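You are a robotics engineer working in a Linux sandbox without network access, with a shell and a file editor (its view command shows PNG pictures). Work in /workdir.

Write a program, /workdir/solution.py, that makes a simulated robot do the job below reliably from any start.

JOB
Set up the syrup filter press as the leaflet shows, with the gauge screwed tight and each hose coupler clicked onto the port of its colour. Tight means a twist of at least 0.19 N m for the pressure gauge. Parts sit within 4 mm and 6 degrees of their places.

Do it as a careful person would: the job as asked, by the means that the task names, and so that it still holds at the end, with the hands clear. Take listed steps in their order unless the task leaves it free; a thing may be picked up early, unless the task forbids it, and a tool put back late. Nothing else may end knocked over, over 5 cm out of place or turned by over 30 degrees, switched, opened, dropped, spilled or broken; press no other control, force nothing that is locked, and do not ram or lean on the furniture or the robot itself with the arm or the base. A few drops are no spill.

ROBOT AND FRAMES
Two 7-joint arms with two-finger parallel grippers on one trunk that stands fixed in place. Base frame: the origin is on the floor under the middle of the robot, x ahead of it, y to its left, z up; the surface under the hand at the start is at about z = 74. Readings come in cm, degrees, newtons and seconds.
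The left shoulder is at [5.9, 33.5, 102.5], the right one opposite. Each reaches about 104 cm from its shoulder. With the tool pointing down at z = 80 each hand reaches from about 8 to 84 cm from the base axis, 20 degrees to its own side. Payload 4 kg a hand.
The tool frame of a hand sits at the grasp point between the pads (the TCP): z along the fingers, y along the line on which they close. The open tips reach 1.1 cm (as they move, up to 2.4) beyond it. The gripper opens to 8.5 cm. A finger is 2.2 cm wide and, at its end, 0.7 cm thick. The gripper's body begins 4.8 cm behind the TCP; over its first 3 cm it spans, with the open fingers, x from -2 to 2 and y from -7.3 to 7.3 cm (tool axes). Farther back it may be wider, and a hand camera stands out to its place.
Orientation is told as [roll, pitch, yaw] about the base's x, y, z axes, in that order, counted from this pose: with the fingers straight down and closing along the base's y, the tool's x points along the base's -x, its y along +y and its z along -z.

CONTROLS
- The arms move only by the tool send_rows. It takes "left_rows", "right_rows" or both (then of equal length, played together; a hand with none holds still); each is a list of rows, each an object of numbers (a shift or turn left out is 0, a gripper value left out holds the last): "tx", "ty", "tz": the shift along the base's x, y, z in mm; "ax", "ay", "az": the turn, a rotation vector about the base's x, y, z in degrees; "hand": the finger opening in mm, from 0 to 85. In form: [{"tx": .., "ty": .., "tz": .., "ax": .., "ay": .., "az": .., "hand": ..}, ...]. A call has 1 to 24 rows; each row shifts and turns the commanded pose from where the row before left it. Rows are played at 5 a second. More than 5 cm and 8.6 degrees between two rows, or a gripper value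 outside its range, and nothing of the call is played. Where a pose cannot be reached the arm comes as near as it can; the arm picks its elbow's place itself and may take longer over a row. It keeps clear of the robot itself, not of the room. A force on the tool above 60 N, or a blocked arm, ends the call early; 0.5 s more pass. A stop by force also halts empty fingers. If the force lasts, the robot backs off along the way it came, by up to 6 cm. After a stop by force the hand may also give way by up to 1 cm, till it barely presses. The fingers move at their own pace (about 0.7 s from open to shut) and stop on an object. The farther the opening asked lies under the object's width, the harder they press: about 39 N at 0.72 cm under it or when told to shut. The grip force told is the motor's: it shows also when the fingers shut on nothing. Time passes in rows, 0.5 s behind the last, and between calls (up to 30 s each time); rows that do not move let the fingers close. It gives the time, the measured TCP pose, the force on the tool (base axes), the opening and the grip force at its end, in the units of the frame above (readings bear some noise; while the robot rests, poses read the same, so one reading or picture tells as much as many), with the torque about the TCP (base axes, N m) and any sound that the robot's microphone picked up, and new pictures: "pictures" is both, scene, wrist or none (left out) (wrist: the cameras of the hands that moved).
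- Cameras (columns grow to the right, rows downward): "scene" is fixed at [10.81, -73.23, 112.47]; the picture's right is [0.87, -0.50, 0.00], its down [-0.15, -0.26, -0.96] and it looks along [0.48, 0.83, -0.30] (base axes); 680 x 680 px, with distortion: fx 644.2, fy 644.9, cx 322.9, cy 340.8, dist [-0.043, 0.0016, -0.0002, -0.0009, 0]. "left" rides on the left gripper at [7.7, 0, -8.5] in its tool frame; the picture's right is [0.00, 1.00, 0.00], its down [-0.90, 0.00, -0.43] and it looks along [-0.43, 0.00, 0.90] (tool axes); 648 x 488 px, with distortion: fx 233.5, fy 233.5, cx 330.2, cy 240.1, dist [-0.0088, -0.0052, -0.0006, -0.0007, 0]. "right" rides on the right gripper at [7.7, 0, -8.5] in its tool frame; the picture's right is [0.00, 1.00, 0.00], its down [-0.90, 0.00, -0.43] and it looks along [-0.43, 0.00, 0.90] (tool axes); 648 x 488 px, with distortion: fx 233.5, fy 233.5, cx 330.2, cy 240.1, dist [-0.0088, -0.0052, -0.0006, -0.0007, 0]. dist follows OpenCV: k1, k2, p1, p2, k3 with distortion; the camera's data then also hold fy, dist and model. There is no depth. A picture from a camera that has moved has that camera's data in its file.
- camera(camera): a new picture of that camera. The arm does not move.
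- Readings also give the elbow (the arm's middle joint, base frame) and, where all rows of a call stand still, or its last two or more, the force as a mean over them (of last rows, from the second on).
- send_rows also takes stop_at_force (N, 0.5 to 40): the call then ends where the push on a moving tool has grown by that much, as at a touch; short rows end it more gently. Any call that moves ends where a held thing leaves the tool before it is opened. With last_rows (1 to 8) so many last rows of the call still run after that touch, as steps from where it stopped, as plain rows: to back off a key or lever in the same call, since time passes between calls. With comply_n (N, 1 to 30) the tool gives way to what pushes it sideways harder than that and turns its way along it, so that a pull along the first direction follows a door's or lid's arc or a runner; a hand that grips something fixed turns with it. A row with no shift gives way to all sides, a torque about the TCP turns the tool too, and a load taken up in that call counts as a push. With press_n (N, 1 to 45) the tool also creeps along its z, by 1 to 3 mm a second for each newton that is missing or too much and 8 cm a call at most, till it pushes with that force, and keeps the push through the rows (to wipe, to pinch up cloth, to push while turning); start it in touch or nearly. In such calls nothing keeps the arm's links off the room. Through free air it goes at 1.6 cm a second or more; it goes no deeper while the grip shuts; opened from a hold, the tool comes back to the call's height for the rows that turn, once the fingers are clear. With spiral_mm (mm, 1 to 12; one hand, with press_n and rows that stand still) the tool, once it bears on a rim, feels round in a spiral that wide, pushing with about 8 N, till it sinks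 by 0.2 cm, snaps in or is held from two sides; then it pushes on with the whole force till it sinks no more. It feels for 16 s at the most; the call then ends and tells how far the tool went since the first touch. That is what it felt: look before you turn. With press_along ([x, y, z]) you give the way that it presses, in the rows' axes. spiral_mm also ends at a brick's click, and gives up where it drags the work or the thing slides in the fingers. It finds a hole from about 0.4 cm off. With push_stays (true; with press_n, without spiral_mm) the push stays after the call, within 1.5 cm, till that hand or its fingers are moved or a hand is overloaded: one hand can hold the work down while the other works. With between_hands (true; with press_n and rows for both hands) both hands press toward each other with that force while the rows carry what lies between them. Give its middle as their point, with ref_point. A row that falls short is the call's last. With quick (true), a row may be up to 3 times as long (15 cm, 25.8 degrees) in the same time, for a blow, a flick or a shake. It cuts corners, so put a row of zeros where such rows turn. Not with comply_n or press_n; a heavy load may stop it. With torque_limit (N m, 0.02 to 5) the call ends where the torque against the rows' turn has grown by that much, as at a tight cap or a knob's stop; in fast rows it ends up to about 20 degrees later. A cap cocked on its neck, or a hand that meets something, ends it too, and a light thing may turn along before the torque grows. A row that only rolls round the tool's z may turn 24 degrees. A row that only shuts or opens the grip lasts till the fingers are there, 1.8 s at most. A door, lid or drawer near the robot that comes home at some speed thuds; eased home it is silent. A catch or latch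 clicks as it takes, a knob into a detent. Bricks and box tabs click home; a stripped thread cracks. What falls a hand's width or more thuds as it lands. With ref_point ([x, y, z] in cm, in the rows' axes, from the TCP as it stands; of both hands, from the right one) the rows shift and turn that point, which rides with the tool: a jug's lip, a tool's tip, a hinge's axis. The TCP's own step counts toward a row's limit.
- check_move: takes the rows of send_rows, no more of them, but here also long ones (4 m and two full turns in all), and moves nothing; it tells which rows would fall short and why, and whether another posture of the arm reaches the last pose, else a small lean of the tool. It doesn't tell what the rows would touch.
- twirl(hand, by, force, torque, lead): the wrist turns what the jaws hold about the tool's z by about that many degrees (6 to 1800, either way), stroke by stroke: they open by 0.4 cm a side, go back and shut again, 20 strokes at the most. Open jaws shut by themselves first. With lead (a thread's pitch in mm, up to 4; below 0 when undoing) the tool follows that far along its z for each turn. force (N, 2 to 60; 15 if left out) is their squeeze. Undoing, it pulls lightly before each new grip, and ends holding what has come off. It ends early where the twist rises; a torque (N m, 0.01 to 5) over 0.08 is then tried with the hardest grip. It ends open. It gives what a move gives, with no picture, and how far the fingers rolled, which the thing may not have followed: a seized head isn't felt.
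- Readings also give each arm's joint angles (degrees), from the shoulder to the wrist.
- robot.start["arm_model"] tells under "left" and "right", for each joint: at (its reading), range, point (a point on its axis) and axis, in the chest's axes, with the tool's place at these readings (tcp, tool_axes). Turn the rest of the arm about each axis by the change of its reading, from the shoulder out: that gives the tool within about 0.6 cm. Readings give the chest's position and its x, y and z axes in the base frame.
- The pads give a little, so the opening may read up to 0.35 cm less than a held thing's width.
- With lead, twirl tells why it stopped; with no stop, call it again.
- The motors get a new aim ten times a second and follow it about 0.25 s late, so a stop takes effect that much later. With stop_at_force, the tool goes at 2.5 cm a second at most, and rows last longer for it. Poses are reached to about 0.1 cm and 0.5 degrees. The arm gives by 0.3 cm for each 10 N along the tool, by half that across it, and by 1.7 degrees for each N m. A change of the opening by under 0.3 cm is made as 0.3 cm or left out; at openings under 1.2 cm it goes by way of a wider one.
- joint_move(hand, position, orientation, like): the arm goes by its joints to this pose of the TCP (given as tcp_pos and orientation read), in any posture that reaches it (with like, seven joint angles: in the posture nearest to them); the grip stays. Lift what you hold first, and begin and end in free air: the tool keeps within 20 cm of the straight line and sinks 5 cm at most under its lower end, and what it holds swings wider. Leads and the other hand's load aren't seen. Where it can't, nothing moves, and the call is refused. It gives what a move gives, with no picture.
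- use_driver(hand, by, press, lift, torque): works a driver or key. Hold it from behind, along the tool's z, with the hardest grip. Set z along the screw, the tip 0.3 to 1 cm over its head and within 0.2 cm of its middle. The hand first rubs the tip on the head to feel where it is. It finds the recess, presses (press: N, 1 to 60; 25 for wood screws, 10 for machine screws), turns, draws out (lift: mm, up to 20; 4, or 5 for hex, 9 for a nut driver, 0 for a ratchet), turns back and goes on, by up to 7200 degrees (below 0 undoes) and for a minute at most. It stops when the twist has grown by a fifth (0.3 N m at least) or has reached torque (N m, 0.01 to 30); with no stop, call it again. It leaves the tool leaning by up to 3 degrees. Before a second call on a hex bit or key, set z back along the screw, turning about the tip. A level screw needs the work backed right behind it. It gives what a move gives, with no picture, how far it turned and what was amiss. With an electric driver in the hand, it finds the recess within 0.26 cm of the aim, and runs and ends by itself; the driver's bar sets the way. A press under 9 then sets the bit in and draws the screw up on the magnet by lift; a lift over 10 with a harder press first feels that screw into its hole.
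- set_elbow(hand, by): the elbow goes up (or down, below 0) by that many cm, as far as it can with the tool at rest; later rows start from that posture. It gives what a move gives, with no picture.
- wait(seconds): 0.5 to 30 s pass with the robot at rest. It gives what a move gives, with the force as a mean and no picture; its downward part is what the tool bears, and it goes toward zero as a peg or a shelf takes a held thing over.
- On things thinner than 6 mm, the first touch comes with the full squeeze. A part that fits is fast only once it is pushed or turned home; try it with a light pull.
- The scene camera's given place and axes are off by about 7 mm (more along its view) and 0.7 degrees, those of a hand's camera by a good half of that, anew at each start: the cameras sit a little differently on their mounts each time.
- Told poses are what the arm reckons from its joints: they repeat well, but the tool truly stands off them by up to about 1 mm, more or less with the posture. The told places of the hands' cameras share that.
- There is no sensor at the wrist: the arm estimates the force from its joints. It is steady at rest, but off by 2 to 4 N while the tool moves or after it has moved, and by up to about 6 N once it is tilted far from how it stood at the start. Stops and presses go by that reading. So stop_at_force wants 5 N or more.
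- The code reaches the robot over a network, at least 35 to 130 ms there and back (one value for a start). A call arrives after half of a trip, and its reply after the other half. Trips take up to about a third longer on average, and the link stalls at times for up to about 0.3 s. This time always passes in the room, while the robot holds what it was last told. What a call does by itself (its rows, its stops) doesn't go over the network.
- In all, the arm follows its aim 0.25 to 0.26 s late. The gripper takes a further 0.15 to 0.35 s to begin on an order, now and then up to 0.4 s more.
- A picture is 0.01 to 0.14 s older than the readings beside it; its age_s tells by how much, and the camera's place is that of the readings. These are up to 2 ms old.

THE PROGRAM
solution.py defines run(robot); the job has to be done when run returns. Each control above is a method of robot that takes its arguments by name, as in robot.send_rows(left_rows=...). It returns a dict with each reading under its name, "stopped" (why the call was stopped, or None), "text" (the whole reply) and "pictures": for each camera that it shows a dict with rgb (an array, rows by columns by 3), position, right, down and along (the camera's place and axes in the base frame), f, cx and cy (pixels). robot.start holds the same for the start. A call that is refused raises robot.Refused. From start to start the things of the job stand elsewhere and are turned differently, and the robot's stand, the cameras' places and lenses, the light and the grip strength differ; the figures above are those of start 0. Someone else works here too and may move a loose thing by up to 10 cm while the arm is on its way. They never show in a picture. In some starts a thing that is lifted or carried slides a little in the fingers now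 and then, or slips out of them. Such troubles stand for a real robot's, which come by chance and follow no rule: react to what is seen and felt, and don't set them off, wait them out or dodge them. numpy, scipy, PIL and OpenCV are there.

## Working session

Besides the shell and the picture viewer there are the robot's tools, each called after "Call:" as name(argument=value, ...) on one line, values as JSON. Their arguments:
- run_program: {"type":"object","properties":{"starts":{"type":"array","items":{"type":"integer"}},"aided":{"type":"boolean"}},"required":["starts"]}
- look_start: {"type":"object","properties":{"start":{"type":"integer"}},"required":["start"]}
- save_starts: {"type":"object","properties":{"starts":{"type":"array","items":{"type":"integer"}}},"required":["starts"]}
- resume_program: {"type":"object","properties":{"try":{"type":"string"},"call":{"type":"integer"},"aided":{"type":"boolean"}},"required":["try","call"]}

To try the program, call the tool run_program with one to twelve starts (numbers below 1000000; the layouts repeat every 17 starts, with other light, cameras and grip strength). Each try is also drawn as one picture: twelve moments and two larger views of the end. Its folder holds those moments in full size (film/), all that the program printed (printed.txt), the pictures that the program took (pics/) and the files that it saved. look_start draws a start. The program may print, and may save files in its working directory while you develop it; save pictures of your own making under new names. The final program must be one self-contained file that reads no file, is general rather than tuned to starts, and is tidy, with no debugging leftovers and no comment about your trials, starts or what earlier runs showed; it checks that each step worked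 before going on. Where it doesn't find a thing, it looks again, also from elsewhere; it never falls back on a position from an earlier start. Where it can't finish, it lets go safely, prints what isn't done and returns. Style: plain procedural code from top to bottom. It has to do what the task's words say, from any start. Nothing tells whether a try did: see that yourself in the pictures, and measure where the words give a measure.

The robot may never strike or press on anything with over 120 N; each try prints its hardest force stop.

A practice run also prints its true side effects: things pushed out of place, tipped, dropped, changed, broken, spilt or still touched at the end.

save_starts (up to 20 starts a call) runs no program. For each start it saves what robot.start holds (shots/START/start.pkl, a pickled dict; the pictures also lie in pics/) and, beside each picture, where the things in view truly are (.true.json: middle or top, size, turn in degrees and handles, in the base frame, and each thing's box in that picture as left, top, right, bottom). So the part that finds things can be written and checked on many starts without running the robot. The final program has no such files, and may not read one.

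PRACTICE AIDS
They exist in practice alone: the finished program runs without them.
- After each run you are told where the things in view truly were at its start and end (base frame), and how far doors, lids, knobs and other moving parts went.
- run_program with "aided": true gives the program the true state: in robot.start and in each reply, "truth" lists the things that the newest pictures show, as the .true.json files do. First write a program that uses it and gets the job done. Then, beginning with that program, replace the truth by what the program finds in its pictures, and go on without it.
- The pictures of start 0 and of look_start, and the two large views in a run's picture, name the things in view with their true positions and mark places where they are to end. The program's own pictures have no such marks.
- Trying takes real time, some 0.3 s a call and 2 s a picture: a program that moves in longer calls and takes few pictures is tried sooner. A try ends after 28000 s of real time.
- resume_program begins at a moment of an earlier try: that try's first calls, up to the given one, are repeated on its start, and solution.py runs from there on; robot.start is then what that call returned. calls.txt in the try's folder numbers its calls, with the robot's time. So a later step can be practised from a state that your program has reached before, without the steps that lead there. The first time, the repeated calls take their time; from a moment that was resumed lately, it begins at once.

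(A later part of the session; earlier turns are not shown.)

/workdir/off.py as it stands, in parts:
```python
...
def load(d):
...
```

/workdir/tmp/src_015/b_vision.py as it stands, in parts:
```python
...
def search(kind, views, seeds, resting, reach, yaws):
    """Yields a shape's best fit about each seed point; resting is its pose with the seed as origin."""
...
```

Call:
run_program(starts=[4,6,7,8,10,11,13,14,15,16,22,29], aided=true)

```text
start 4: the program ran to its end; ended at 819 s after 390 calls; force stops 0; side effects: none; picture: runs/016_start4/film.png
truly, at the start (base frame, cm): filter press stand middle [67.6, 4.9, 87.5], turned 112.0 degrees; filter frame middle [76.3, 42.9, 80.6], turned -95.0 degrees; waffle plate middle [72.7, -20.7, 81.3], turned -95.0 degrees; filter frame middle [76.0, 37.9, 80.6], turned -95.0 degrees; waffle plate middle [72.3, -25.7, 81.3], turned -95.0 degrees; filter frame middle [75.6, 32.9, 80.6], turned -95.0 degrees; waffle plate middle [71.8, -30.7, 81.3], turned -95.0 degrees; filter frame middle [75.2, 27.9, 80.6], turned -95.0 degrees; end plate middle [76.7, 47.8, 81.3], turned -95.0 degrees; closing wedge middle [71.4, -35.6, 82.0], turned -95.0 degrees; pressure gauge middle [63.2, 36.7, 75.5], turned -105.0 degrees; hose coupler middle [56.4, -36.9, 75.1], turned -94.0 degrees; hose coupler middle [57.8, -21.8, 75.1], turned 133.0 degrees; slotted holder middle [72.1, -28.2, 76.5], turned -95.0 degrees
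truly, at the end (base frame, cm): filter press stand middle [67.6, 4.9, 87.5], turned 112.0 degrees; filter frame middle [65.8, 9.5, 81.8], turned 112.0 degrees; waffle plate middle [68.8, 2.1, 82.5], turned -68.0 degrees; filter frame middle [66.9, 6.5, 81.8], turned 112.0 degrees; waffle plate middle [67.6, 5.1, 82.5], turned -68.0 degrees; filter frame middle [68.2, 3.6, 81.8], turned -68.0 degrees; waffle plate middle [66.4, 8.0, 82.5], turned -68.0 degrees; filter frame middle [69.3, 0.6, 81.8], turned -68.0 degrees; end plate middle [64.9, 11.2, 82.5], turned 113.0 degrees; closing wedge middle [64.2, 13.1, 83.2], turned -67.0 degrees; pressure gauge middle [71.5, -4.6, 101.8], turned 28.0 degrees; hose coupler middle [76.3, -2.6, 87.7], turned -98.0 degrees; hose coupler middle [66.7, -6.6, 87.7], turned -83.0 degrees

start 6: the program ran to its end; ended at 711 s after 328 calls; force stops 0; side effects: none; picture: runs/016_start6/film.png
truly, at the start (base frame, cm): filter press stand middle [46.8, 4.5, 87.5], turned -88.0 degrees; filter frame middle [50.7, 40.4, 80.6], turned -120.0 degrees; waffle plate middle [51.0, -24.5, 81.3], turned -69.0 degrees; filter frame middle [48.2, 36.1, 80.6], turned -120.0 degrees; waffle plate middle [52.8, -29.2, 81.3], turned -69.0 degrees; filter frame middle [45.7, 31.8, 80.6], turned -120.0 degrees; waffle plate middle [54.5, -33.8, 81.3], turned -69.0 degrees; filter frame middle [43.1, 27.5, 80.6], turned -120.0 degrees; end plate middle [53.3, 44.7, 81.3], turned -120.0 degrees; closing wedge middle [56.3, -38.5, 82.0], turned -69.0 degrees; pressure gauge middle [37.5, -13.5, 75.5], turned 112.0 degrees; hose coupler middle [56.0, -15.5, 75.1], turned 97.0 degrees; hose coupler middle [39.8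, -20.6, 75.1], turned 102.0 degrees; slotted holder middle [53.6, -31.5, 76.5], turned -69.0 degrees; press leaflet middle [69.2, 2.0, 95.3], turned -93.0 degrees; slotted holder middle [48.2, 36.1, 76.5], turned -120.0 degrees
truly, at the end (base frame, cm): filter press stand middle [46.8, 4.6, 87.5], turned -88.0 degrees; filter frame middle [46.9, -0.4, 81.8], turned 92.0 degrees; waffle plate middle [46.7, 7.6, 82.5], turned -88.0 degrees; filter frame middle [46.9, 2.8, 81.8], turned -88.0 degrees; waffle plate middle [46.8, 4.4, 82.5], turned -88.0 degrees; filter frame middle [46.6, 6.0, 81.8], turned -88.0 degrees; waffle plate middle [47.0, 1.2, 82.5], turned -88.0 degrees; filter frame middle [46.6, 9.2, 81.8], turned -88.0 degrees; end plate middle [47.0, -2.2, 82.5], turned 92.0 degrees; closing wedge middle [47.1, -4.2, 83.2], turned -88.0 degrees; pressure gauge middle [46.4, 14.8, 101.8], turned -156.0 degrees; hose coupler middle [41.2, 14.6, 87.7], turned 87.0 degrees; hose coupler middle [51.6, 15.0, 87.7], turned 76.0 degrees; slotted holder middle [48.2, 36.1, 76.5], turned -120.0 degrees; slotted holder middle [53.6, -31.5, 76.5], turned -69.0 degrees

start 7: the program ran to its end; ended at 604 s after 311 calls; force stops 0; side effects: none; picture: runs/016_start7/film.png
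truly, at the start (base frame, cm): filter press stand middle [69.5, 6.5, 87.5], turned -90.0 degrees; filter frame middle [66.4, 40.5, 80.6], turned -86.0 degrees; waffle plate middle [64.8, -20.7, 81.3], turned -94.0 degrees; filter frame middle [66.8, 35.5, 80.6], turned -86.0 degrees; waffle plate middle [64.5, -25.7, 81.3], turned -94.0 degrees; filter frame middle [67.1, 30.5, 80.6], turned -86.0 degrees; waffle plate middle [64.1, -30.7, 81.3], turned -94.0 degrees; filter frame middle [67.5, 25.5, 80.6], turned -86.0 degrees; end plate middle [66.0, 45.5, 81.3], turned -86.0 degrees; closing wedge middle [63.8, -35.7, 82.0], turned -94.0 degrees; pressure gauge middle [54.8, 9.9, 75.5], turned -178.0 degrees; hose coupler middle [56.2, -2.0, 75.1], turned -48.0 degrees; hose coupler middle [57.6, -10.6, 75.1], turned 24.0 degrees; slotted holder middle [64.3, -28.2, 76.5], turned -94.0 degrees; slotted holder middle [66.8, 35.5, 76.5], turned -86.0 degrees
truly, at the end (base frame, cm): filter press stand middle [69.5, 6.5, 87.5], turned -90.0 degrees; filter frame middle [69.6, 1.6, 81.8], turned -90.0 degrees; waffle plate middle [69.5, 9.6, 82.5], turned -90.0 degrees; filter frame middle [69.5, 4.8, 81.8], turned -90.0 degrees; waffle plate middle [69.6, 6.4, 82.5], turned -90.0 degrees; filter frame middle [69.5, 8.0, 81.8], turned -90.0 degrees; waffle plate middle [69.5, 3.2, 82.5], turned -90.0 degrees; filter frame middle [69.4, 11.2, 81.8], turned -90.0 degrees; end plate middle [69.6, -0.3, 82.5], turned -90.0 degrees; closing wedge middle [69.6, -2.3, 83.2], turned -90.0 degrees; pressure gauge middle [54.8, 9.9, 75.5], turned -178.0 degrees; hose coupler middle [64.3, 16.8, 87.8], turned -41.0 degrees; hose coupler middle [57.5, -10.4, 75.1],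 turned 114.0 degrees

start 8: the program ran to its end; ended at 679 s after 313 calls; force stops 0; side effects: none; picture: runs/016_start8/film.png
truly, at the start (base frame, cm): filter press stand middle [44.0, 12.9, 87.5], turned 90.0 degrees; filter frame middle [47.0, 47.0, 80.6], turned -91.0 degrees; waffle plate middle [45.6, -15.6, 81.3], turned -69.0 degrees; filter frame middle [46.9, 42.0, 80.6], turned -91.0 degrees; waffle plate middle [47.4, -20.2, 81.3], turned -69.0 degrees; filter frame middle [46.8, 37.0, 80.6], turned -91.0 degrees; waffle plate middle [49.2, -24.9, 81.3], turned -69.0 degrees; filter frame middle [46.7, 32.0, 80.6], turned -91.0 degrees; end plate middle [47.1, 52.0, 81.3], turned -91.0 degrees; closing wedge middle [50.9, -29.6, 82.0], turned -69.0 degrees; pressure gauge middle [32.5, 41.5, 75.5], turned 99.0 degrees; hose coupler middle [32.0, -13.6, 75.1], turned 18.0 degrees; hose coupler middle [30.2, 1.2, 75.1], turned 55.0 degrees; press leaflet middle [66.3, 11.5, 95.3], turned -90.0 degrees; slotted holder middle [48.3, -22.6, 76.5], turned -69.0 degrees; slotted holder middle [46.9, 42.0, 76.5], turned -91.0 degrees
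truly, at the end (base frame, cm): filter press stand middle [44.0, 12.9, 87.5], turned 90.0 degrees; filter frame middle [44.1, 17.9, 81.8], turned -90.0 degrees; waffle plate middle [44.0, 9.8, 82.5], turned -90.0 degrees; filter frame middle [44.1, 14.6, 81.8], turned -90.0 degrees; waffle plate middle [44.0, 13.0, 82.5], turned -90.0 degrees; filter frame middle [44.0, 11.4, 81.8], turned -90.0 degrees; waffle plate middle [44.1, 16.2, 82.5], turned -90.0 degrees; filter frame middle [44.1, 8.2, 81.8], turned -90.0 degrees; end plate middle [44.1, 19.7, 82.5], turned -90.0 degrees; closing wedge middle [44.2, 21.7, 83.2], turned -90.0 degrees; pressure gauge middle [43.9, 2.6, 101.8], turned 148.0 degrees; hose coupler middle [49.1, 2.6, 87.7], turned -102.0 degrees; hose coupler middle [38.7, 2.7, 87.7], turned -136.0 degrees; slotted holder middle [48.3, -22.6, 76.5], turned -69.0 degrees; slotted holder middle [46.9, 42.0, 76.5], turned -91.0 degrees

start 10: the program ran to its end; ended at 672 s after 310 calls; force stops 0; side effects: none; picture: runs/016_start10/film.png
truly, at the start (base frame, cm): filter press stand middle [41.8, 2.6, 87.5], turned 76.0 degrees; filter frame middle [47.0, 36.9, 80.6], turned -119.0 degrees; waffle plate middle [46.1, -20.5, 81.3], turned -83.0 degrees; filter frame middle [44.6, 32.5, 80.6], turned -119.0 degrees; waffle plate middle [46.7, -25.5, 81.3], turned -83.0 degrees; filter frame middle [42.2, 28.1, 80.6], turned -119.0 degrees; waffle plate middle [47.3, -30.5, 81.3], turned -83.0 degrees; filter frame middle [39.8, 23.7, 80.6], turned -119.0 degrees; end plate middle [49.4, 41.2, 81.3], turned -119.0 degrees; closing wedge middle [48.0, -35.4, 82.0], turned -83.0 degrees; pressure gauge middle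 [57.1, 51.2, 75.5], turned -26.0 degrees; hose coupler middle [32.1, -42.0, 75.1], turned 175.0 degrees; hose coupler middle [26.2, -21.7, 75.1], turned 146.0 degrees; press leaflet middle [67.2, 3.6, 95.3], turned -94.0 degrees; slotted holder middle [47.0, -28.0, 76.5], turned -83.0 degrees
truly, at the end (base frame, cm): filter press stand middle [41.8, 2.6, 87.5], turned 76.0 degrees; filter frame middle [43.0, 7.4, 81.8], turned -104.0 degrees; waffle plate middle [41.1, -0.4, 82.5], turned -104.0 degrees; filter frame middle [42.3, 4.3, 81.8], turned -104.0 degrees; waffle plate middle [41.8, 2.7, 82.5], turned -104.0 degrees; filter frame middle [41.5, 1.2, 81.8], turned -104.0 degrees; waffle plate middle [42.5, 5.9, 82.5], turned -104.0 degrees; filter frame middle [40.7, -1.9, 81.8], turned -104.0 degrees; end plate middle [43.4, 9.2, 82.5], turned -104.0 degrees; closing wedge middle [43.9, 11.2, 83.2], turned -104.0 degrees; pressure gauge middle [39.3, -7.4, 101.8], turned -14.0 degrees; hose coupler middle [44.4, -8.6, 87.7], turned -49.0 degrees; hose coupler middle [34.3, -6.1, 87.7], turned -105.0 degrees; slotted holder middle [44.6, 32.5, 76.5], turned -119.0 degrees; slotted holder middle [47.0, -28.0, 76.5], turned -83.0 degrees

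start 11: the program ran to its end; ended at 858 s after 430 calls; force stops 0; side effects: press gauge is still touched; picture: runs/016_start11/film.png
truly, at the start (base frame, cm): filter press stand middle [40.7, 5.5, 87.5], turned -97.0 degrees; filter frame middle [45.4, 39.5, 80.6], turned -100.0 degrees; waffle plate middle [41.2, -22.2, 81.3], turned -91.0 degrees; filter frame middle [44.5, 34.6, 80.6], turned -100.0 degrees; waffle plate middle [41.2, -27.2, 81.3], turned -91.0 degrees; filter frame middle [43.6, 29.6, 80.6], turned -100.0 degrees; waffle plate middle [41.1, -32.2, 81.3], turned -91.0 degrees; filter frame middle [42.8, 24.7, 80.6], turned -100.0 degrees; end plate middle [46.2, 44.4, 81.3], turned -100.0 degrees; closing wedge middle [41.0, -37.2, 82.0], turned -91.0 degrees; pressure gauge middle [25.9, 11.0, 75.5], turned 57.0 degrees; hose coupler middle [48.5, -15.4, 75.1], turned 111.0 degrees; hose coupler middle [26.2, -22.3, 75.1], turned 39.0 degrees; press leaflet middle [61.6, 2.6, 95.3], turned -91.0 degrees; slotted holder middle [41.1, -29.7, 76.5], turned -91.0 degrees; slotted holder middle [44.5, 34.6, 76.5], turned -100.0 degrees
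truly, at the end (base frame, cm): filter press stand middle [40.7, 5.5, 87.5], turned -97.0 degrees; filter frame middle [40.0, 0.5, 81.8], turned -98.0 degrees; waffle plate middle [41.0, 8.5, 82.5], turned -97.0 degrees; filter frame middle [40.5, 3.7, 81.8], turned -97.0 degrees; waffle plate middle [40.7, 5.3, 82.5], turned -97.0 degrees; filter frame middle [40.9, 6.9, 81.8], turned -97.0 degrees; waffle plate middle [40.3, 2.1, 82.5], turned -97.0 degrees; filter frame middle [41.4, 10.1, 81.8], turned 83.0 degrees; end plate middle [39.9, -1.3, 82.5], turned -98.0 degrees; closing wedge middle [39.5, -3.2, 83.2], turned -98.0 degrees; pressure gauge middle [11.4, -26.6, 75.5], turned 123.0 degrees; hose coupler middle [36.8, 16.4, 87.7], turned 110.0 degrees; hose coupler middle [47.2, 15.0, 87.7], turned -42.0 degrees; slotted holder middle [41.1, -29.7, 76.5], turned -91.0 degrees; slotted holder middle [44.5, 34.6, 76.5], turned -100.0 degrees

start 13: the program ran to its end; ended at 148 s after 69 calls; force stops 0; side effects: none; picture: runs/016_start13/film.png
truly, at the start (base frame, cm): filter press stand middle [48.4, 7.5, 87.5], turned 90.0 degrees; filter frame middle [54.7, 41.5, 80.6], turned -119.0 degrees; waffle plate middle [43.4, -13.1, 81.3], turned -90.0 degrees; filter frame middle [52.3, 37.2, 80.6], turned -119.0 degrees; waffle plate middle [43.4, -18.1, 81.3], turned -90.0 degrees; filter frame middle [49.9, 32.8, 80.6], turned -119.0 degrees; waffle plate middle [43.4, -23.1, 81.3], turned -90.0 degrees; filter frame middle [47.5, 28.4, 80.6], turned -119.0 degrees; end plate middle [57.1, 45.9, 81.3], turned -119.0 degrees; closing wedge middle [43.4, -28.1, 82.0], turned -90.0 degrees; pressure gauge middle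 [35.3, 14.9, 75.5], turned 74.0 degrees; hose coupler middle [50.3, -39.6, 75.1], turned 148.0 degrees; hose coupler middle [31.7, -28.4, 75.1], turned -124.0 degrees; press leaflet middle [73.6, 6.5, 95.3], turned -92.0 degrees; slotted holder middle [43.4, -20.6, 76.5], turned -90.0 degrees; slotted holder middle [52.3, 37.2, 76.5], turned -119.0 degrees
truly, at the end (base frame, cm): filter press stand middle [48.4, 7.5, 87.5], turned 90.0 degrees; filter frame middle [54.7, 41.5, 80.6], turned -119.0 degrees; waffle plate middle [48.5, 4.4, 82.5], turned -90.0 degrees; filter frame middle [52.3, 37.2, 80.6], turned -119.0 degrees; waffle plate middle [43.4, -18.1, 81.3], turned -90.0 degrees; filter frame middle [49.7, 32.9, 80.6], turned -118.0 degrees; waffle plate middle [43.4, -23.1, 81.3], turned -90.0 degrees; filter frame middle [48.5, 2.8, 81.8], turned -90.0 degrees; end plate middle [57.1, 45.9, 81.3], turned -119.0 degrees; closing wedge middle [43.4, -28.1, 82.0], turned -90.0 degrees; pressure gauge middle [35.3, 14.9, 75.5], turned 74.0 degrees; hose coupler middle [50.3, -39.6, 75.1], turned 148.0 degrees; hose coupler middle [31.7, -28.4, 75.1], turned -124.0 degrees; slotted holder middle [43.4, -20.6, 76.5], turned -90.0 degrees; slotted holder middle [52.3, 37.2, 76.5], turned -119.0 degrees

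start 14: the program ran to its end; ended at 766 s after 350 calls; force stops 0; side effects: none; picture: runs/016_start14/film.png
truly, at the start (base frame, cm): filter press stand middle [51.0, 7.4, 87.5], turned -93.0 degrees; filter frame middle [43.1, 41.7, 80.6], turned -61.0 degrees; waffle plate middle [49.0, -19.1, 81.3], turned -93.0 degrees; filter frame middle [45.5, 37.3, 80.6], turned -61.0 degrees; waffle plate middle [48.8, -24.1, 81.3], turned -93.0 degrees; filter frame middle [47.9, 32.9, 80.6], turned -61.0 degrees; waffle plate middle [48.6, -29.1, 81.3], turned -93.0 degrees; filter frame middle [50.3, 28.5, 80.6], turned -61.0 degrees; end plate middle [40.7, 46.0, 81.3], turned -61.0 degrees; closing wedge middle [48.4, -34.0, 82.0], turned -93.0 degrees; pressure gauge middle [37.6, 11.6, 75.5], turned 47.0 degrees; hose coupler middle [50.9, -10.6, 75.1], turned -24.0 degrees; hose coupler middle [38.3, -1.8, 75.1], turned 74.0 degrees; slotted holder middle [48.7, -26.6, 76.5], turned -93.0 degrees; press leaflet middle [73.4, 1.8, 95.3], turned -89.0 degrees; slotted holder middle [45.5, 37.3, 76.5], turned -61.0 degrees
truly, at the end (base frame, cm): filter press stand middle [51.0, 7.4, 87.5], turned -93.0 degrees; filter frame middle [50.9, 2.4, 81.8], turned -93.0 degrees; waffle plate middle [51.3, 10.4, 82.5], turned -93.0 degrees; filter frame middle [51.0, 5.6, 81.8], turned -93.0 degrees; waffle plate middle [51.1, 7.2, 82.5], turned -93.0 degrees; filter frame middle [51.1, 8.8, 81.8], turned -93.0 degrees; waffle plate middle [50.9, 4.0, 82.5], turned -93.0 degrees; filter frame middle [51.3, 12.0, 81.8], turned 87.0 degrees; end plate middle [50.8, 0.6, 82.5], turned -93.0 degrees; closing wedge middle [50.6, -1.4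, 83.2], turned -93.0 degrees; pressure gauge middle [51.5, 17.6, 101.8], turned 168.0 degrees; hose coupler middle [46.3, 17.9, 87.7], turned -132.0 degrees; hose coupler middle [56.7, 17.4, 87.7], turned -102.0 degrees; slotted holder middle [45.5, 37.3, 76.5], turned -61.0 degrees; slotted holder middle [48.7, -26.6, 76.5], turned -93.0 degrees

start 15: the program ran to its end; ended at 315 s after 151 calls; force stops 0; side effects: none; picture: runs/016_start15/film.png
truly, at the start (base frame, cm): filter press stand middle [47.3, -3.9, 87.5], turned 85.0 degrees; filter frame middle [50.2, 35.6, 80.6], turned -96.0 degrees; waffle plate middle [46.8, -25.9, 81.3], turned -72.0 degrees; filter frame middle [49.6, 30.6, 80.6], turned -96.0 degrees; waffle plate middle [48.4, -30.6, 81.3], turned -72.0 degrees; filter frame middle [49.1, 25.7, 80.6], turned -96.0 degrees; waffle plate middle [50.0, -35.3, 81.3], turned -72.0 degrees; filter frame middle [48.6, 20.7, 80.6], turned -96.0 degrees; end plate middle [50.7, 40.6, 81.3], turned -96.0 degrees; closing wedge middle [51.6, -40.1, 82.0], turned -72.0 degrees; pressure gauge middle [31.3, 23.1, 75.5], turned 21.0 degrees; hose coupler middle [46.6, -52.7, 75.1], turned 163.0 degrees; hose coupler middle [30.7, 2.2, 75.1], turned 176.0 degrees; slotted holder middle [49.2, -33.0, 76.5], turned -72.0 degrees; press leaflet middle [67.8, -4.7, 95.3], turned -90.0 degrees; slotted holder middle [49.6, 30.6, 76.5], turned -96.0 degrees
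truly, at the end (base frame, cm): filter press stand middle [47.3, -3.9, 87.5], turned 85.0 degrees; filter frame middle [50.1, 35.6, 80.6], turned -96.0 degrees; waffle plate middle [47.0, -7.0, 82.5], turned -95.0 degrees; filter frame middle [47.5, -2.2, 81.8], turned -95.0 degrees; waffle plate middle [47.3, -3.8, 82.5], turned -95.0 degrees; filter frame middle [47.2, -5.4, 81.8], turned -95.0 degrees; waffle plate middle [47.5, -0.6, 82.5], turned -95.0 degrees; filter frame middle [46.9, -8.6, 81.8], turned -95.0 degrees; end plate middle [50.7, 40.6, 81.3], turned -96.0 degrees; closing wedge middle [51.6, -40.1, 82.0], turned -72.0 degrees; pressure gauge middle [31.3, 23.1, 75.5], turned 21.0 degrees; hose coupler middle [46.6, -52.7, 75.1], turned 163.0 degrees; hose coupler middle [30.7, 2.2, 75.1], turned 176.0 degrees; slotted holder middle [49.6, 30.6, 76.5], turned -96.0 degrees; slotted holder middle [49.2, -33.0, 76.5], turned -72.0 degrees

start 16: the program ran to its end; ended at 590 s after 292 calls; force stops 0; side effects: none; picture: runs/016_start16/film.png
truly, at the start (base frame, cm): filter press stand middle [49.0, 45.7, 87.5], turned -87.0 degrees; filter frame middle [56.3, 85.8, 80.6], turned -106.0 degrees; waffle plate middle [48.8, 20.3, 81.3], turned -112.0 degrees; filter frame middle [54.9, 81.0, 80.6], turned -106.0 degrees; waffle plate middle [46.9, 15.6, 81.3], turned -112.0 degrees; filter frame middle [53.6, 76.2, 80.6], turned -106.0 degrees; waffle plate middle [45.1, 11.0, 81.3], turned -112.0 degrees; filter frame middle [52.2, 71.4, 80.6], turned -106.0 degrees; end plate middle [57.7, 90.6, 81.3], turned -106.0 degrees; closing wedge middle [43.2, 6.3, 82.0], turned -112.0 degrees; pressure gauge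 middle [35.4, 40.2, 75.5], turned 42.0 degrees; hose coupler middle [39.7, 28.6, 75.1], turned 9.0 degrees; hose coupler middle [57.7, 26.8, 75.1], turned -113.0 degrees; press leaflet middle [70.3, 46.2, 95.3], turned -92.0 degrees; slotted holder middle [46.0, 13.3, 76.5], turned -112.0 degrees; slotted holder middle [54.9, 81.0, 76.5], turned -106.0 degrees
truly, at the end (base frame, cm): filter press stand middle [47.2, 40.9, 87.5], turned -76.0 degrees; filter frame middle [48.3, 36.0, 81.8], turned -76.0 degrees; waffle plate middle [46.3, 43.9, 82.5], turned -76.0 degrees; filter frame middle [47.5, 39.2, 81.8], turned -76.0 degrees; waffle plate middle [47.1, 40.8, 82.5], turned -76.0 degrees; filter frame middle [46.8, 42.4, 81.8], turned 104.0 degrees; waffle plate middle [48.0, 37.7, 82.5], turned -76.0 degrees; filter frame middle [45.9, 45.4, 81.8], turned -76.0 degrees; end plate middle [48.8, 34.3, 82.5], turned 104.0 degrees; closing wedge middle [49.3, 32.3, 83.2], turned -76.0 degrees; pressure gauge middle [35.4, 40.2, 75.5], turned 42.0 degrees; hose coupler middle [39.6, 49.6, 87.7], turned 132.0 degrees; hose coupler middle [54.9, 48.7, 76.3], turned 93.0 degrees; slotted holder middle [46.0, 13.3, 76.5], turned -112.0 degrees; slotted holder middle [54.9, 81.0, 76.5], turned -106.0 degrees

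start 22: the program ran to its end; ended at 260 s after 126 calls; force stops 0; side effects: none; picture: runs/016_start22/film.png
truly, at the start (base frame, cm): filter press stand middle [44.5, -6.6, 87.5], turned -93.0 degrees; filter frame middle [53.1, 29.4, 80.6], turned -114.0 degrees; waffle plate middle [49.6, -35.0, 81.3], turned -119.0 degrees; filter frame middle [51.0, 24.8, 80.6], turned -114.0 degrees; waffle plate middle [47.1, -39.3, 81.3], turned -119.0 degrees; filter frame middle [49.0, 20.2, 80.6], turned -114.0 degrees; waffle plate middle [44.7, -43.7, 81.3], turned -119.0 degrees; filter frame middle [47.0, 15.6, 80.6], turned -114.0 degrees; end plate middle [55.1, 33.9, 81.3], turned -114.0 degrees; closing wedge middle [42.3, -48.1, 82.0], turned -119.0 degrees; pressure gauge middle [31.6, -4.0, 75.5], turned 140.0 degrees; hose coupler middle [28.6, -19.8, 75.1], turned 180.0 degrees; hose coupler middle [51.6, -23.0, 75.1], turned 175.0 degrees; slotted holder middle [45.9, -41.5, 76.5], turned -119.0 degrees; press leaflet middle [65.1, -8.7, 95.3], turned -93.0 degrees
truly, at the end (base frame, cm): filter press stand middle [44.5, -6.6, 87.5], turned -93.0 degrees; filter frame middle [53.1, 29.4, 80.6], turned -114.0 degrees; waffle plate middle [44.6, -3.5, 82.5], turned -93.0 degrees; filter frame middle [44.4, -8.4, 81.8], turned -93.0 degrees; waffle plate middle [44.4, -6.8, 82.5], turned -93.0 degrees; filter frame middle [44.7, -5.2, 81.8], turned -93.0 degrees; waffle plate middle [44.6, -43.6, 81.3], turned -119.0 degrees; filter frame middle [44.8, -1.9, 81.8], turned -93.0 degrees; end plate middle [55.1, 33.9, 81.3], turned -114.0 degrees; closing wedge middle [42.3, -48.1, 82.0], turned -119.0 degrees; pressure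 gauge middle [31.6, -4.0, 75.5], turned 140.0 degrees; hose coupler middle [28.6, -19.8, 75.1], turned 180.0 degrees; hose coupler middle [51.6, -23.0, 75.1], turned 175.0 degrees; slotted holder middle [45.9, -41.5, 76.5], turned -119.0 degrees; slotted holder middle [51.0, 24.8, 76.5], turned -114.0 degrees

start 29: the program ran to its end; ended at 866 s after 395 calls; force stops 0; side effects: none; picture: runs/016_start29/film.png
truly, at the start (base frame, cm): filter press stand middle [67.9, 0.5, 87.5], turned -87.0 degrees; filter frame middle [69.2, 40.2, 80.6], turned -67.0 degrees; waffle plate middle [66.3, -23.5, 81.3], turned -66.0 degrees; filter frame middle [71.2, 35.6, 80.6], turned -67.0 degrees; waffle plate middle [68.3, -28.1, 81.3], turned -66.0 degrees; filter frame middle [73.2, 31.0, 80.6], turned -67.0 degrees; waffle plate middle [70.3, -32.7, 81.3], turned -66.0 degrees; filter frame middle [75.1, 26.4, 80.6], turned -67.0 degrees; end plate middle [67.3, 44.8, 81.3], turned -67.0 degrees; closing wedge middle [72.3, -37.2, 82.0], turned -66.0 degrees; pressure gauge middle [55.9, 19.5, 75.5], turned 122.0 degrees; hose coupler middle [80.8, -17.2, 75.1], turned 86.0 degrees; hose coupler middle [55.0, -2.5, 75.1], turned -44.0 degrees; slotted holder middle [69.3, -30.4, 76.5], turned -66.0 degrees; slotted holder middle [71.2, 35.6, 76.5], turned -67.0 degrees; press leaflet middle [92.0, -0.7, 95.3], turned -86.0 degrees
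truly, at the end (base frame, cm): filter press stand middle [67.9, 0.5, 87.5], turned -87.0 degrees; filter frame middle [70.1, 40.6, 80.6], turned -67.0 degrees; waffle plate middle [67.8, 3.6, 82.5], turned -87.0 degrees; filter frame middle [68.0, -1.2, 81.8], turned -87.0 degrees; waffle plate middle [67.8, 0.4, 82.5], turned 93.0 degrees; filter frame middle [67.9, 2.0, 81.8], turned -87.0 degrees; waffle plate middle [68.1, -2.8, 82.5], turned 93.0 degrees; filter frame middle [67.6, 5.2, 81.8], turned -87.0 degrees; end plate middle [67.3, 44.8, 81.3], turned -67.0 degrees; closing wedge middle [72.3, -37.2, 82.0], turned -66.0 degrees; pressure gauge middle [55.9, 19.5, 75.5], turned 122.0 degrees; hose coupler middle [80.8, -17.2, 75.1], turned 86.0 degrees; hose coupler middle [55.0, -2.5, 75.1], turned -44.0 degrees
```

```bash
cd /workdir && cat > dist.py <<'E'
"""lists key events of runs: truth jumps of things far from both hands, slips, sounds, retries"""
import sys,glob,pickle,re,numpy as np
for d in [x for a in sys.argv[1:] for x in sorted(glob.glob('/workdir/runs/'+a))]:
    print('==',d.split('/')[-1]); last={}; f=open(d+'/log.pkl','rb'); ev=[]; rr=None
    while True:
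        try: n,name,k,r,st=pickle.load(f)
        except Exception: break
        if 'left_tcp_pos' in r: rr=r
        if r.get('heard') and 'snap' not in str(r['heard']): ev.append((n,'heard '+str(r['heard'])))
        if r.get('stopped') and not re.search('as much as|torque',r['stopped']): ev.append((n,r['stopped'][:70]))
        if r.get('pictures'):
          for t in r.get('truth') or []:
            key=t.get('id') or t['name']
            if t['name'] in ('filter press stand','slotted holder','pressure gauge','hose coupler','press leaflet') and (t['centre'][2]<77 or 'stand' in t['name'] or 'leaf' in t['name']):
                c=np.array(t['centre']); old=last.setdefault(key,[])
                dd=[np.linalg.norm(c-o[0]) for o in old]
                if len(old)<(2 if t['name'] in('slotted holder','hose coupler') else 1) and (not old or min(dd)>0.3): old.append([c,t['yaw'],n]); continue
                o=old[int(np.argmin(dd))]
                if min(dd)>0.5: ev.append((n,f"{t['name']} moved {(c-o[0]).round(1)} turn {t['yaw']-o[1]} since #{o[2]} t={rr['clock']}"))
                o[:]=[c,t['yaw'],n]
    n=0
    for l in open(d+'/printed.txt'):
        m=re.match(r'\s+#(\d+)',l)
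        if m: n=int(m.group(1))
        elif re.match('AGAIN|Not done|Traceback|\w*Error|NOTE',l): ev.append((n+.5,l.strip()[:150]))
        elif l.startswith('held moved'):
            v=[float(x) for x in re.findall(r'-?\d+\.?\d*',l)]
            if np.linalg.norm(v[:3])>0.25 or abs(v[4])>3: ev.append((n+.5,l.strip()))
    for n,e in sorted(ev): print('  ',int(n),e)
E
python dist.py '016_*'
```

```text
== 016_start10
   195 AGAIN red coupler
   198 hose coupler moved [-0.2  9.3  0. ] turn -325.0 since #186 t=424.9
== 016_start11
   191 AGAIN red coupler
   197 hose coupler moved [  1.3 -10.    0. ] turn 99.0 since #197 t=422.6
   197 hose coupler moved [-1.3 10.   0. ] turn -99.0 since #188 t=422.6
   200 hose coupler moved [  1.3 -10.    0. ] turn 99.0 since #200 t=425.5
   200 hose coupler moved [-1.3 10.   0. ] turn -99.0 since #197 t=425.5
   206 hose coupler moved [  1.3 -10.    0. ] turn 99.0 since #206 t=439.0
   206 hose coupler moved [-1.3 10.   0. ] turn -99.0 since #200 t=439.0
   235 stopped in row 6 (right hand): the held thing left the tool; the comma
   235 AGAIN green coupler
   238 hose coupler moved [-1.   2.5  0. ] turn 87.0 since #232 t=495.4
   285 stopped in row 7 (right hand): the held thing left the tool; the comma
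   285 AGAIN gauge
   291 pressure gauge moved [1.6 1.4 0.3] turn 49.0 since #282 t=605.1
   306 held moved [-0.93 -0.06 -0.04] [ -0.07 -20.24  -0.  ]
   318 held moved [ 0.26 -0.03 -0.26] [-0.02  1.09 -0.  ]
   321 stopped in row 8 (right hand): the held thing left the tool; the comma
   326 held moved [-1.08  0.03 -0.1 ] [ 0.04 -0.34 -0.02]
   329 held moved [ 0.25 -0.01 -0.71] [-0.02 -4.58 -0.  ]
   341 AGAIN gauge
   341 held moved [ 0.98  0.01 -0.04] [ -0.01 -17.41  -0.01]
   379 heard thud
   380 pressure gauge moved [-16.1 -39.   -0.3] turn 17.0 since #300 t=766.1
   427 Not done: gauge
== 016_start13
   25 held moved [-0.08  0.18  0.24] [-0.56 -1.13  0.02]
   57 stopped in row 7 (left hand): the held thing left the tool; the comman
   57 AGAIN frame
   66 Not done: frame
== 016_start14
   80 held moved [0.07 0.04 0.42] [-0.09  0.08  0.12]
   100 held moved [-0.02  0.16  0.58] [-0.46 -0.63  0.11]
   148 AGAIN frame
   204 hose coupler moved [ 3.1 -8.7  0. ] turn 47.0 since #198 t=440.5
   204 hose coupler moved [-3.1  8.7  0. ] turn -47.0 since #204 t=440.5
   204 AGAIN red coupler
   207 hose coupler moved [ 3.1 -8.7  0. ] turn 47.0 since #204 t=443.9
   207 hose coupler moved [-3.1  8.7  0. ] turn -47.0 since #207 t=443.9
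   213 hose coupler moved [ 3.1 -8.7  0. ] turn 47.0 since #207 t=456.7
   213 hose coupler moved [-3.1  8.7  0. ] turn -47.0 since #213 t=456.7
   219 hose coupler moved [ 3.1 -8.7  0. ] turn 47.0 since #213 t=471.1
   219 hose coupler moved [-3.1  8.7  0. ] turn -47.0 since #219 t=471.1
   252 AGAIN green coupler
   255 hose coupler moved [25.4 38.2  0. ] turn -254.0 since #242 t=543.4
   268 held moved [0.22 0.04 1.03] [0.25 9.46 0.3 ]
   273 stopped in row 8 (left hand): it sank and bears again, or is held from
== 016_start15
   124 held moved [ 0.05 -0.01  0.68] [ 0.1  -0.11 -0.07]
   139 stopped in row 4 (left hand): the held thing left the tool; the comman
   139 AGAIN frame
   148 Not done: frame
== 016_start16
   214 AGAIN green coupler
   217 hose coupler moved [  4.1 -15.2   0. ] turn 83.0 since #205 t=467.3
   225 stopped in row 11 (left hand): the arm was blocked (hand on something 
   227 stopped in row 7 (left hand): the arm was blocked (hand on something o
   229 stopped in row 8 (left hand): the arm was blocked (hand on something o
   235 filter press stand moved [-1.8 -4.8  0. ] turn 11.0 since #220 t=498.7
   251 hose coupler moved [15.2 20.1  1.2] turn 84.0 since #171 t=533.4
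   251 AGAIN green coupler
   289 Not done: green coupler
== 016_start22
   62 held moved [ 0.01 -0.01  0.65] [ 0.09 -0.06 -0.05]
   114 stopped in row 6 (right hand): the held thing left the tool; the comma
   114 AGAIN waffle
   123 Not done: waffle
== 016_start29
   67 AGAIN frame
   116 AGAIN frame
   181 AGAIN frame
   222 AGAIN frame
   265 AGAIN frame
   308 AGAIN frame
   350 AGAIN frame
   392 AGAIN frame
   392 Not done: frame
== 016_start4
   66 AGAIN frame
   94 AGAIN waffle
   146 AGAIN waffle
   186 held moved [ 0.19  0.08 -0.27] [-0.05  1.64  0.03]
   192 AGAIN end plate
   315 held moved [ 0.2   0.08 -0.24] [ 0.09 -0.14  0.06]
   318 AGAIN gauge
== 016_start6
   198 AGAIN red coupler
   201 hose coupler moved [10.6 52.   0. ] turn -220.0 since #188 t=434.3
== 016_start7
   67 AGAIN frame
   114 AGAIN frame
   161 AGAIN frame
   220 hose coupler moved [2.1 7.8 0. ] turn 122.0 since #217 t=455.4
   220 AGAIN red coupler
   239 AGAIN red coupler
   242 hose coupler moved [ -0.7 -16.4   0. ] turn -50.0 since #229 t=491.5
   242 hose coupler moved [ 22.1 -19.2   0. ] turn 9.0 since #236 t=491.5
   253 heard thud
   253 stopped in row 7 (right hand): the held thing left the tool; the comma
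   253 AGAIN red coupler
   256 hose coupler moved [-1.7 12.3  0. ] turn -89.0 since #248 t=508.5
   267 stopped in row 16 (right hand): the held thing left the tool; the comm
   267 AGAIN red coupler
   270 hose coupler moved [ 6.  -2.3  0. ] turn -25.0 since #262 t=530.6
   270 hose coupler moved [-6.   2.3  0. ] turn 25.0 since #270 t=530.6
   273 hose coupler moved [ 6.  -2.3  0. ] turn -25.0 since #270 t=533.7
   273 hose coupler moved [-6.   2.3  0. ] turn 25.0 since #273 t=533.7
   277 hose coupler moved [ 6.  -2.3  0. ] turn -25.0 since #273 t=541.5
   277 hose coupler moved [-6.   2.3  0. ] turn 25.0 since #277 t=541.5
   280 stopped in row 7 (right hand): the held thing left the tool; the comma
   280 AGAIN red coupler
   283 hose coupler moved [ 1.2 -2.8  0. ] turn -26.0 since #277 t=551.7
   283 hose coupler moved [-1.3  3.   0. ] turn 116.0 since #283 t=551.7
   286 hose coupler moved [ 1.3 -3.   0. ] turn -116.0 since #283 t=555.2
   286 hose coupler moved [-1.3  3.   0. ] turn 116.0 since #286 t=555.2
   290 hose coupler moved [ 1.3 -3.   0. ] turn -116.0 since #286 t=564.1
   290 hose coupler moved [-1.3  3.   0. ] turn 116.0 since #290 t=564.1
   307 AGAIN red coupler
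   307 Not done: red coupler
== 016_start8
   185 hose coupler moved [ 1.2 -8.   0.1] turn -16.0 since #182 t=389.8
   185 AGAIN red coupler/workdir/dist.py:25: SyntaxWarning: invalid escape sequence '\w'
  elif re.match('AGAIN|Not done|Traceback|\w*Error|NOTE',l): ev.append((n+.5,l.strip()[:150]))
```

```bash
cd /workdir && cat > seg <<'E'
#!/bin/bash
# seg run from to [width]
./pr $1 . 400 | sed 's/ T \[[^]]*\]//; s/send_ //; s/stop_at_force/saf/; s/ the force on the tool changed.*/ force/; s/  */ /g' | awk -v a=$2 -v b=$3 '/^ #[0-9]/{n=substr($1,2)+0} n>=a && n<=b' | cut -c1-${4:-170}
E
chmod +x seg; sed -i "s/re.match('AGAIN/re.match(r'AGAIN/" dist.py; ./seg 016_start16 217 252
```

```text
 #217 camera right
found green coupler [ 61.8 11.61 75.15 78.57 -43.89 -119.18] edge 0.46 col 1.0 err [0. 0.01 0.05] true yaw -30.0 tilt 90
 #219 470.2 r [58.38, 10.17, 84.52] [13.0, 7.4, -119.0] F [-0.8, -0.6, 0.7] w 8.53
 #220 camera right
track green coupler [ 61.83 11.55 75.15 78.26 -44.44 -119.59] edge 0.56 col 1.0 err [ 0.03 -0.05 0.05] true yaw -30.0 tilt 90
PLAN green coupler l2.3/60:1.2
 #222 475.6 r [31.85, 1.71, 110.07] [0.0, 0.1, -120.1] F [1.2, -0.4, -1.3] w 8.53
 #224 480.7 l [46.6, 48.32, 95.2] [-21.6, -4.4, 148.8] F [0.0, -0.6, 1.1] w 3.51
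 #225 483.8 l [49.91, 36.16, 91.93] [-16.6, -27.1, 114.6] F [-0.6, 3.9, 2.7] w 3.73 stops so far: 1 stopped in row 11: the arm was blocked (hand on something outside)
PLAN green coupler l2.3/50:1.2
 #227 486.4 l [50.56, 34.45, 92.56] [-14.6, -40.8, 106.0] F [2.1, 2.6, 4.7] w 3.59 stops so far: 2 stopped in row 7: the arm was blocked (hand on something outside)
PLAN green coupler l2.3/-50:1.3
 #229 489.4 l [51.13, 30.93, 92.85] [-41.1, -27.9, 145.6] F [7.8, -17.1, -4.8] w 3.83 stops so far: 3 stopped in row 8: the arm was blocked (hand on something outside)
PLAN green coupler l2.3/-80:1.3
 #231 493.0 l [54.78, 24.53, 88.77] [-0.4, -1.9, 175.0] F [-0.2, -0.1, -0.6] w 3.51 stops so far: 3
 #232 496.1 l [61.47, 12.3, 81.84] [-0.2, 8.2, -119.4] F [-0.1, 0.9, -0.4] w 3.51 stops so far: 3
PLAN green coupler l2.3/-60:1.3
 #234 498.7 l [60.45, 9.23, 81.19] [0.0, 30.0, -119.1] F [0.4, 0.4, 0.4] w 3.51 stops so far: 3
 #235 camera left
track green coupler [ 61.89 11.59 75.15 78.1 -44.73 -119.8 ] edge 0.52 col 1.0 err [ 0.09 -0.01 0.05] true yaw -30.0 tilt 90
 #236 502.0 l {'saf': 10} [61.82, 11.49, 76.88] [0.0, 30.0, -119.6] F [0.8, -1.7, 0.5] w 3.51 stops so far: 3
 #237 503.8 l [61.83, 11.48, 76.91] [0.0, 30.0, -119.6] F [0.9, -1.9, 0.8] w 2.27 stops so far: 3
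 #238 505.8 l [61.82, 11.47, 82.94] [0.0, 30.0, -119.6] F [0.5, -0.9, -0.7] w 2.27 stops so far: 3
 #240 512.5 l [61.12, 34.06, 95.58] [16.5, -10.7, -103.7] F [0.0, 0.4, -0.3] w 2.27 stops so far: 3
 #241 516.9 l [53.1, 57.95, 91.12] [-0.4, -59.8, -72.0] F [-0.5, 0.2, -1.2] w 2.27 stops so far: 3
 #242 camera left
held moved [ 0.04 0.04 -0.04] [-0.04 0.95 0.03]
held green coupler [ 53.66 56.3 90.97 1.11 0.31 -72.33] edge 0.42 col 1.0 err [ 0.06 -0. -0.03] true yaw 98.0 tilt 0
stand stand [ 49.03 45.67 87.5 0. -0. -87.31] edge 0.06 col 0.18 err [ 1.83 4.77 -0. ] true yaw -76.0 tilt 0
 #243 521.8 l {'saf': 6} [53.22, 57.9, 87.41] [-0.8, -60.9, -71.7] F [-0.4, 0.9, -0.3] w 2.27 stops so far: 3
 #244 524.0 l {'press_n': 20} [53.23, 57.91, 82.66] [-0.7, -60.9, -71.7] F [-0.7, 0.9, 0.7] w 2.27 stops so far: 3
 #245 525.1 l [53.23, 57.9, 83.72] [-0.7, -60.9, -71.7] F [-0.5, 1.2, -0.7] w 2.27 stops so far: 3
 #246 526.7 l [53.23, 57.91, 83.71] [-0.7, -60.9, -71.7] F [-0.6, 1.3, -0.6] w 3.48 stops so far: 3
 #247 528.0 l [53.21, 57.91, 85.21] [-0.7, -60.9, -71.7] F [-2.1, 0.8, -0.4] w 3.48 stops so far: 3
 #248 529.8 l [53.21, 57.91, 85.21] [-0.7, -60.9, -71.7] F [-1.9, 0.8, -0.3] w 0.0 stops so far: 3
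 #249 531.4 l [53.21, 57.91, 85.21] [-0.7, -60.9, -71.7] F [-2.3, 0.8, -0.3] w 1.0 stops so far: 3
 #250 533.4 l [51.9, 62.03, 87.72] [-0.7, -60.8, -71.7] F [-0.3, 1.0, 1.1] w 1.0 stops so far: 3
 #251 camera left
stand stand [ 49. 45.67 87.5 0. -0. -87.2 ] edge 0.19 col 0.71 err [ 1.8 4.77 -0. ] true yaw -76.0 tilt 0
placed green coupler [-10.35 5.19 11.42 0.16 0.02 0. ] edge 0.0 col 0.08 err [-1.22 7.56 11.41] true yaw 93.0 tilt 0
AGAIN green coupler
```

```bash
cd /workdir && ./seg 016_start13 52 69; ./seg 016_start22 112 124
```

```text
 #53 128.2 l [50.2, 33.16, 91.82] [0.1, 0.0, -118.9] F [-1.4, 1.1, 1.3] w 4.32
 #54 camera left
track frame [ 49.98 32.82 80.6 0. 0. -118.79] edge 0.59 col 1.0 err [0.08 0.02 0. ] true yaw -119.0 tilt 0
 #55 131.2 l {'saf': 10} [50.13, 33.16, 86.83] [0.1, 0.0, -118.8] F [0.8, 0.9, 2.5] w 4.32
 #56 133.1 l [50.16, 33.13, 86.85] [0.2, 0.0, -118.9] F [0.4, 1.0, 2.5] w 3.0
 #57 135.0 l [50.19, 33.16, 92.86] [0.2, 0.1, -118.9] F [-0.8, -0.1, -1.3] w 0.0 stopped in row 7: the held thing left the tool
AGAIN frame
 #59 138.1 l [49.03, 31.24, 100.83] [-0.2, 0.2, -119.8] F [-1.2, 0.4, 0.1] w 8.52
 #60 camera left
 #62 139.9 l [49.52, 31.96, 102.03] [0.3, 0.1, -119.8] F [-0.5, -0.7, -0.9] w 8.52
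 #63 camera left
 #65 142.4 l [55.99, 26.77, 101.92] [-0.2, -0.3, -120.2] F [-0.6, -0.3, 0.9] w 8.52
 #66 camera left
track frame [ 50.21 33.25 86.61 0.09 -0.05 -118.84] edge 0.28 col 0.53 err [0.51 0.35 6.01] true yaw -118.0 tilt 0
Not done: frame
 #68 147.4 l [32.02, 51.59, 110.16] [0.1, 0.2, -90.2] F [-0.8, 1.1, 0.5] w 8.52
 #69 camera scene
cpu 16 wall 173
 
 #112 245.6 r {'saf': 10} [44.27, -44.42, 86.83] [-0.1, -0.2, 61.1] F [-0.9, -0.9, 1.8] w 4.32
 #113 247.4 r [44.26, -44.42, 86.83] [-0.1, -0.2, 61.1] F [-1.4, -0.5, 1.7] w 3.0
 #114 248.9 r [44.27, -44.43, 91.95] [-0.2, -0.3, 61.1] F [-0.3, 0.0, -1.3] w 0.0 stopped in row 6: the held thing left the tool
AGAIN waffle
 #116 252.2 r [45.47, -42.19, 100.79] [-0.1, 0.1, 60.1] F [-0.7, -0.6, 0.4] w 8.53
 #117 camera right
 #119 253.9 r [45.23, -42.86, 101.99] [-0.1, 0.1, 60.1] F [-1.3, -0.4, 0.6] w 8.53
 #120 camera right
 #122 256.3 r [52.86, -47.84, 101.98] [0.0, 0.1, 60.1] F [-1.9, 1.0, 1.0] w 8.53
 #123 camera right
track waffle [ 44.81 -44.15 86.42 0.04 -0.14 -118.92] edge 0.22 col 0.49 err [ 0.21 -0.55 5.12] true yaw -119.0 tilt 0
Not done: waffle
```

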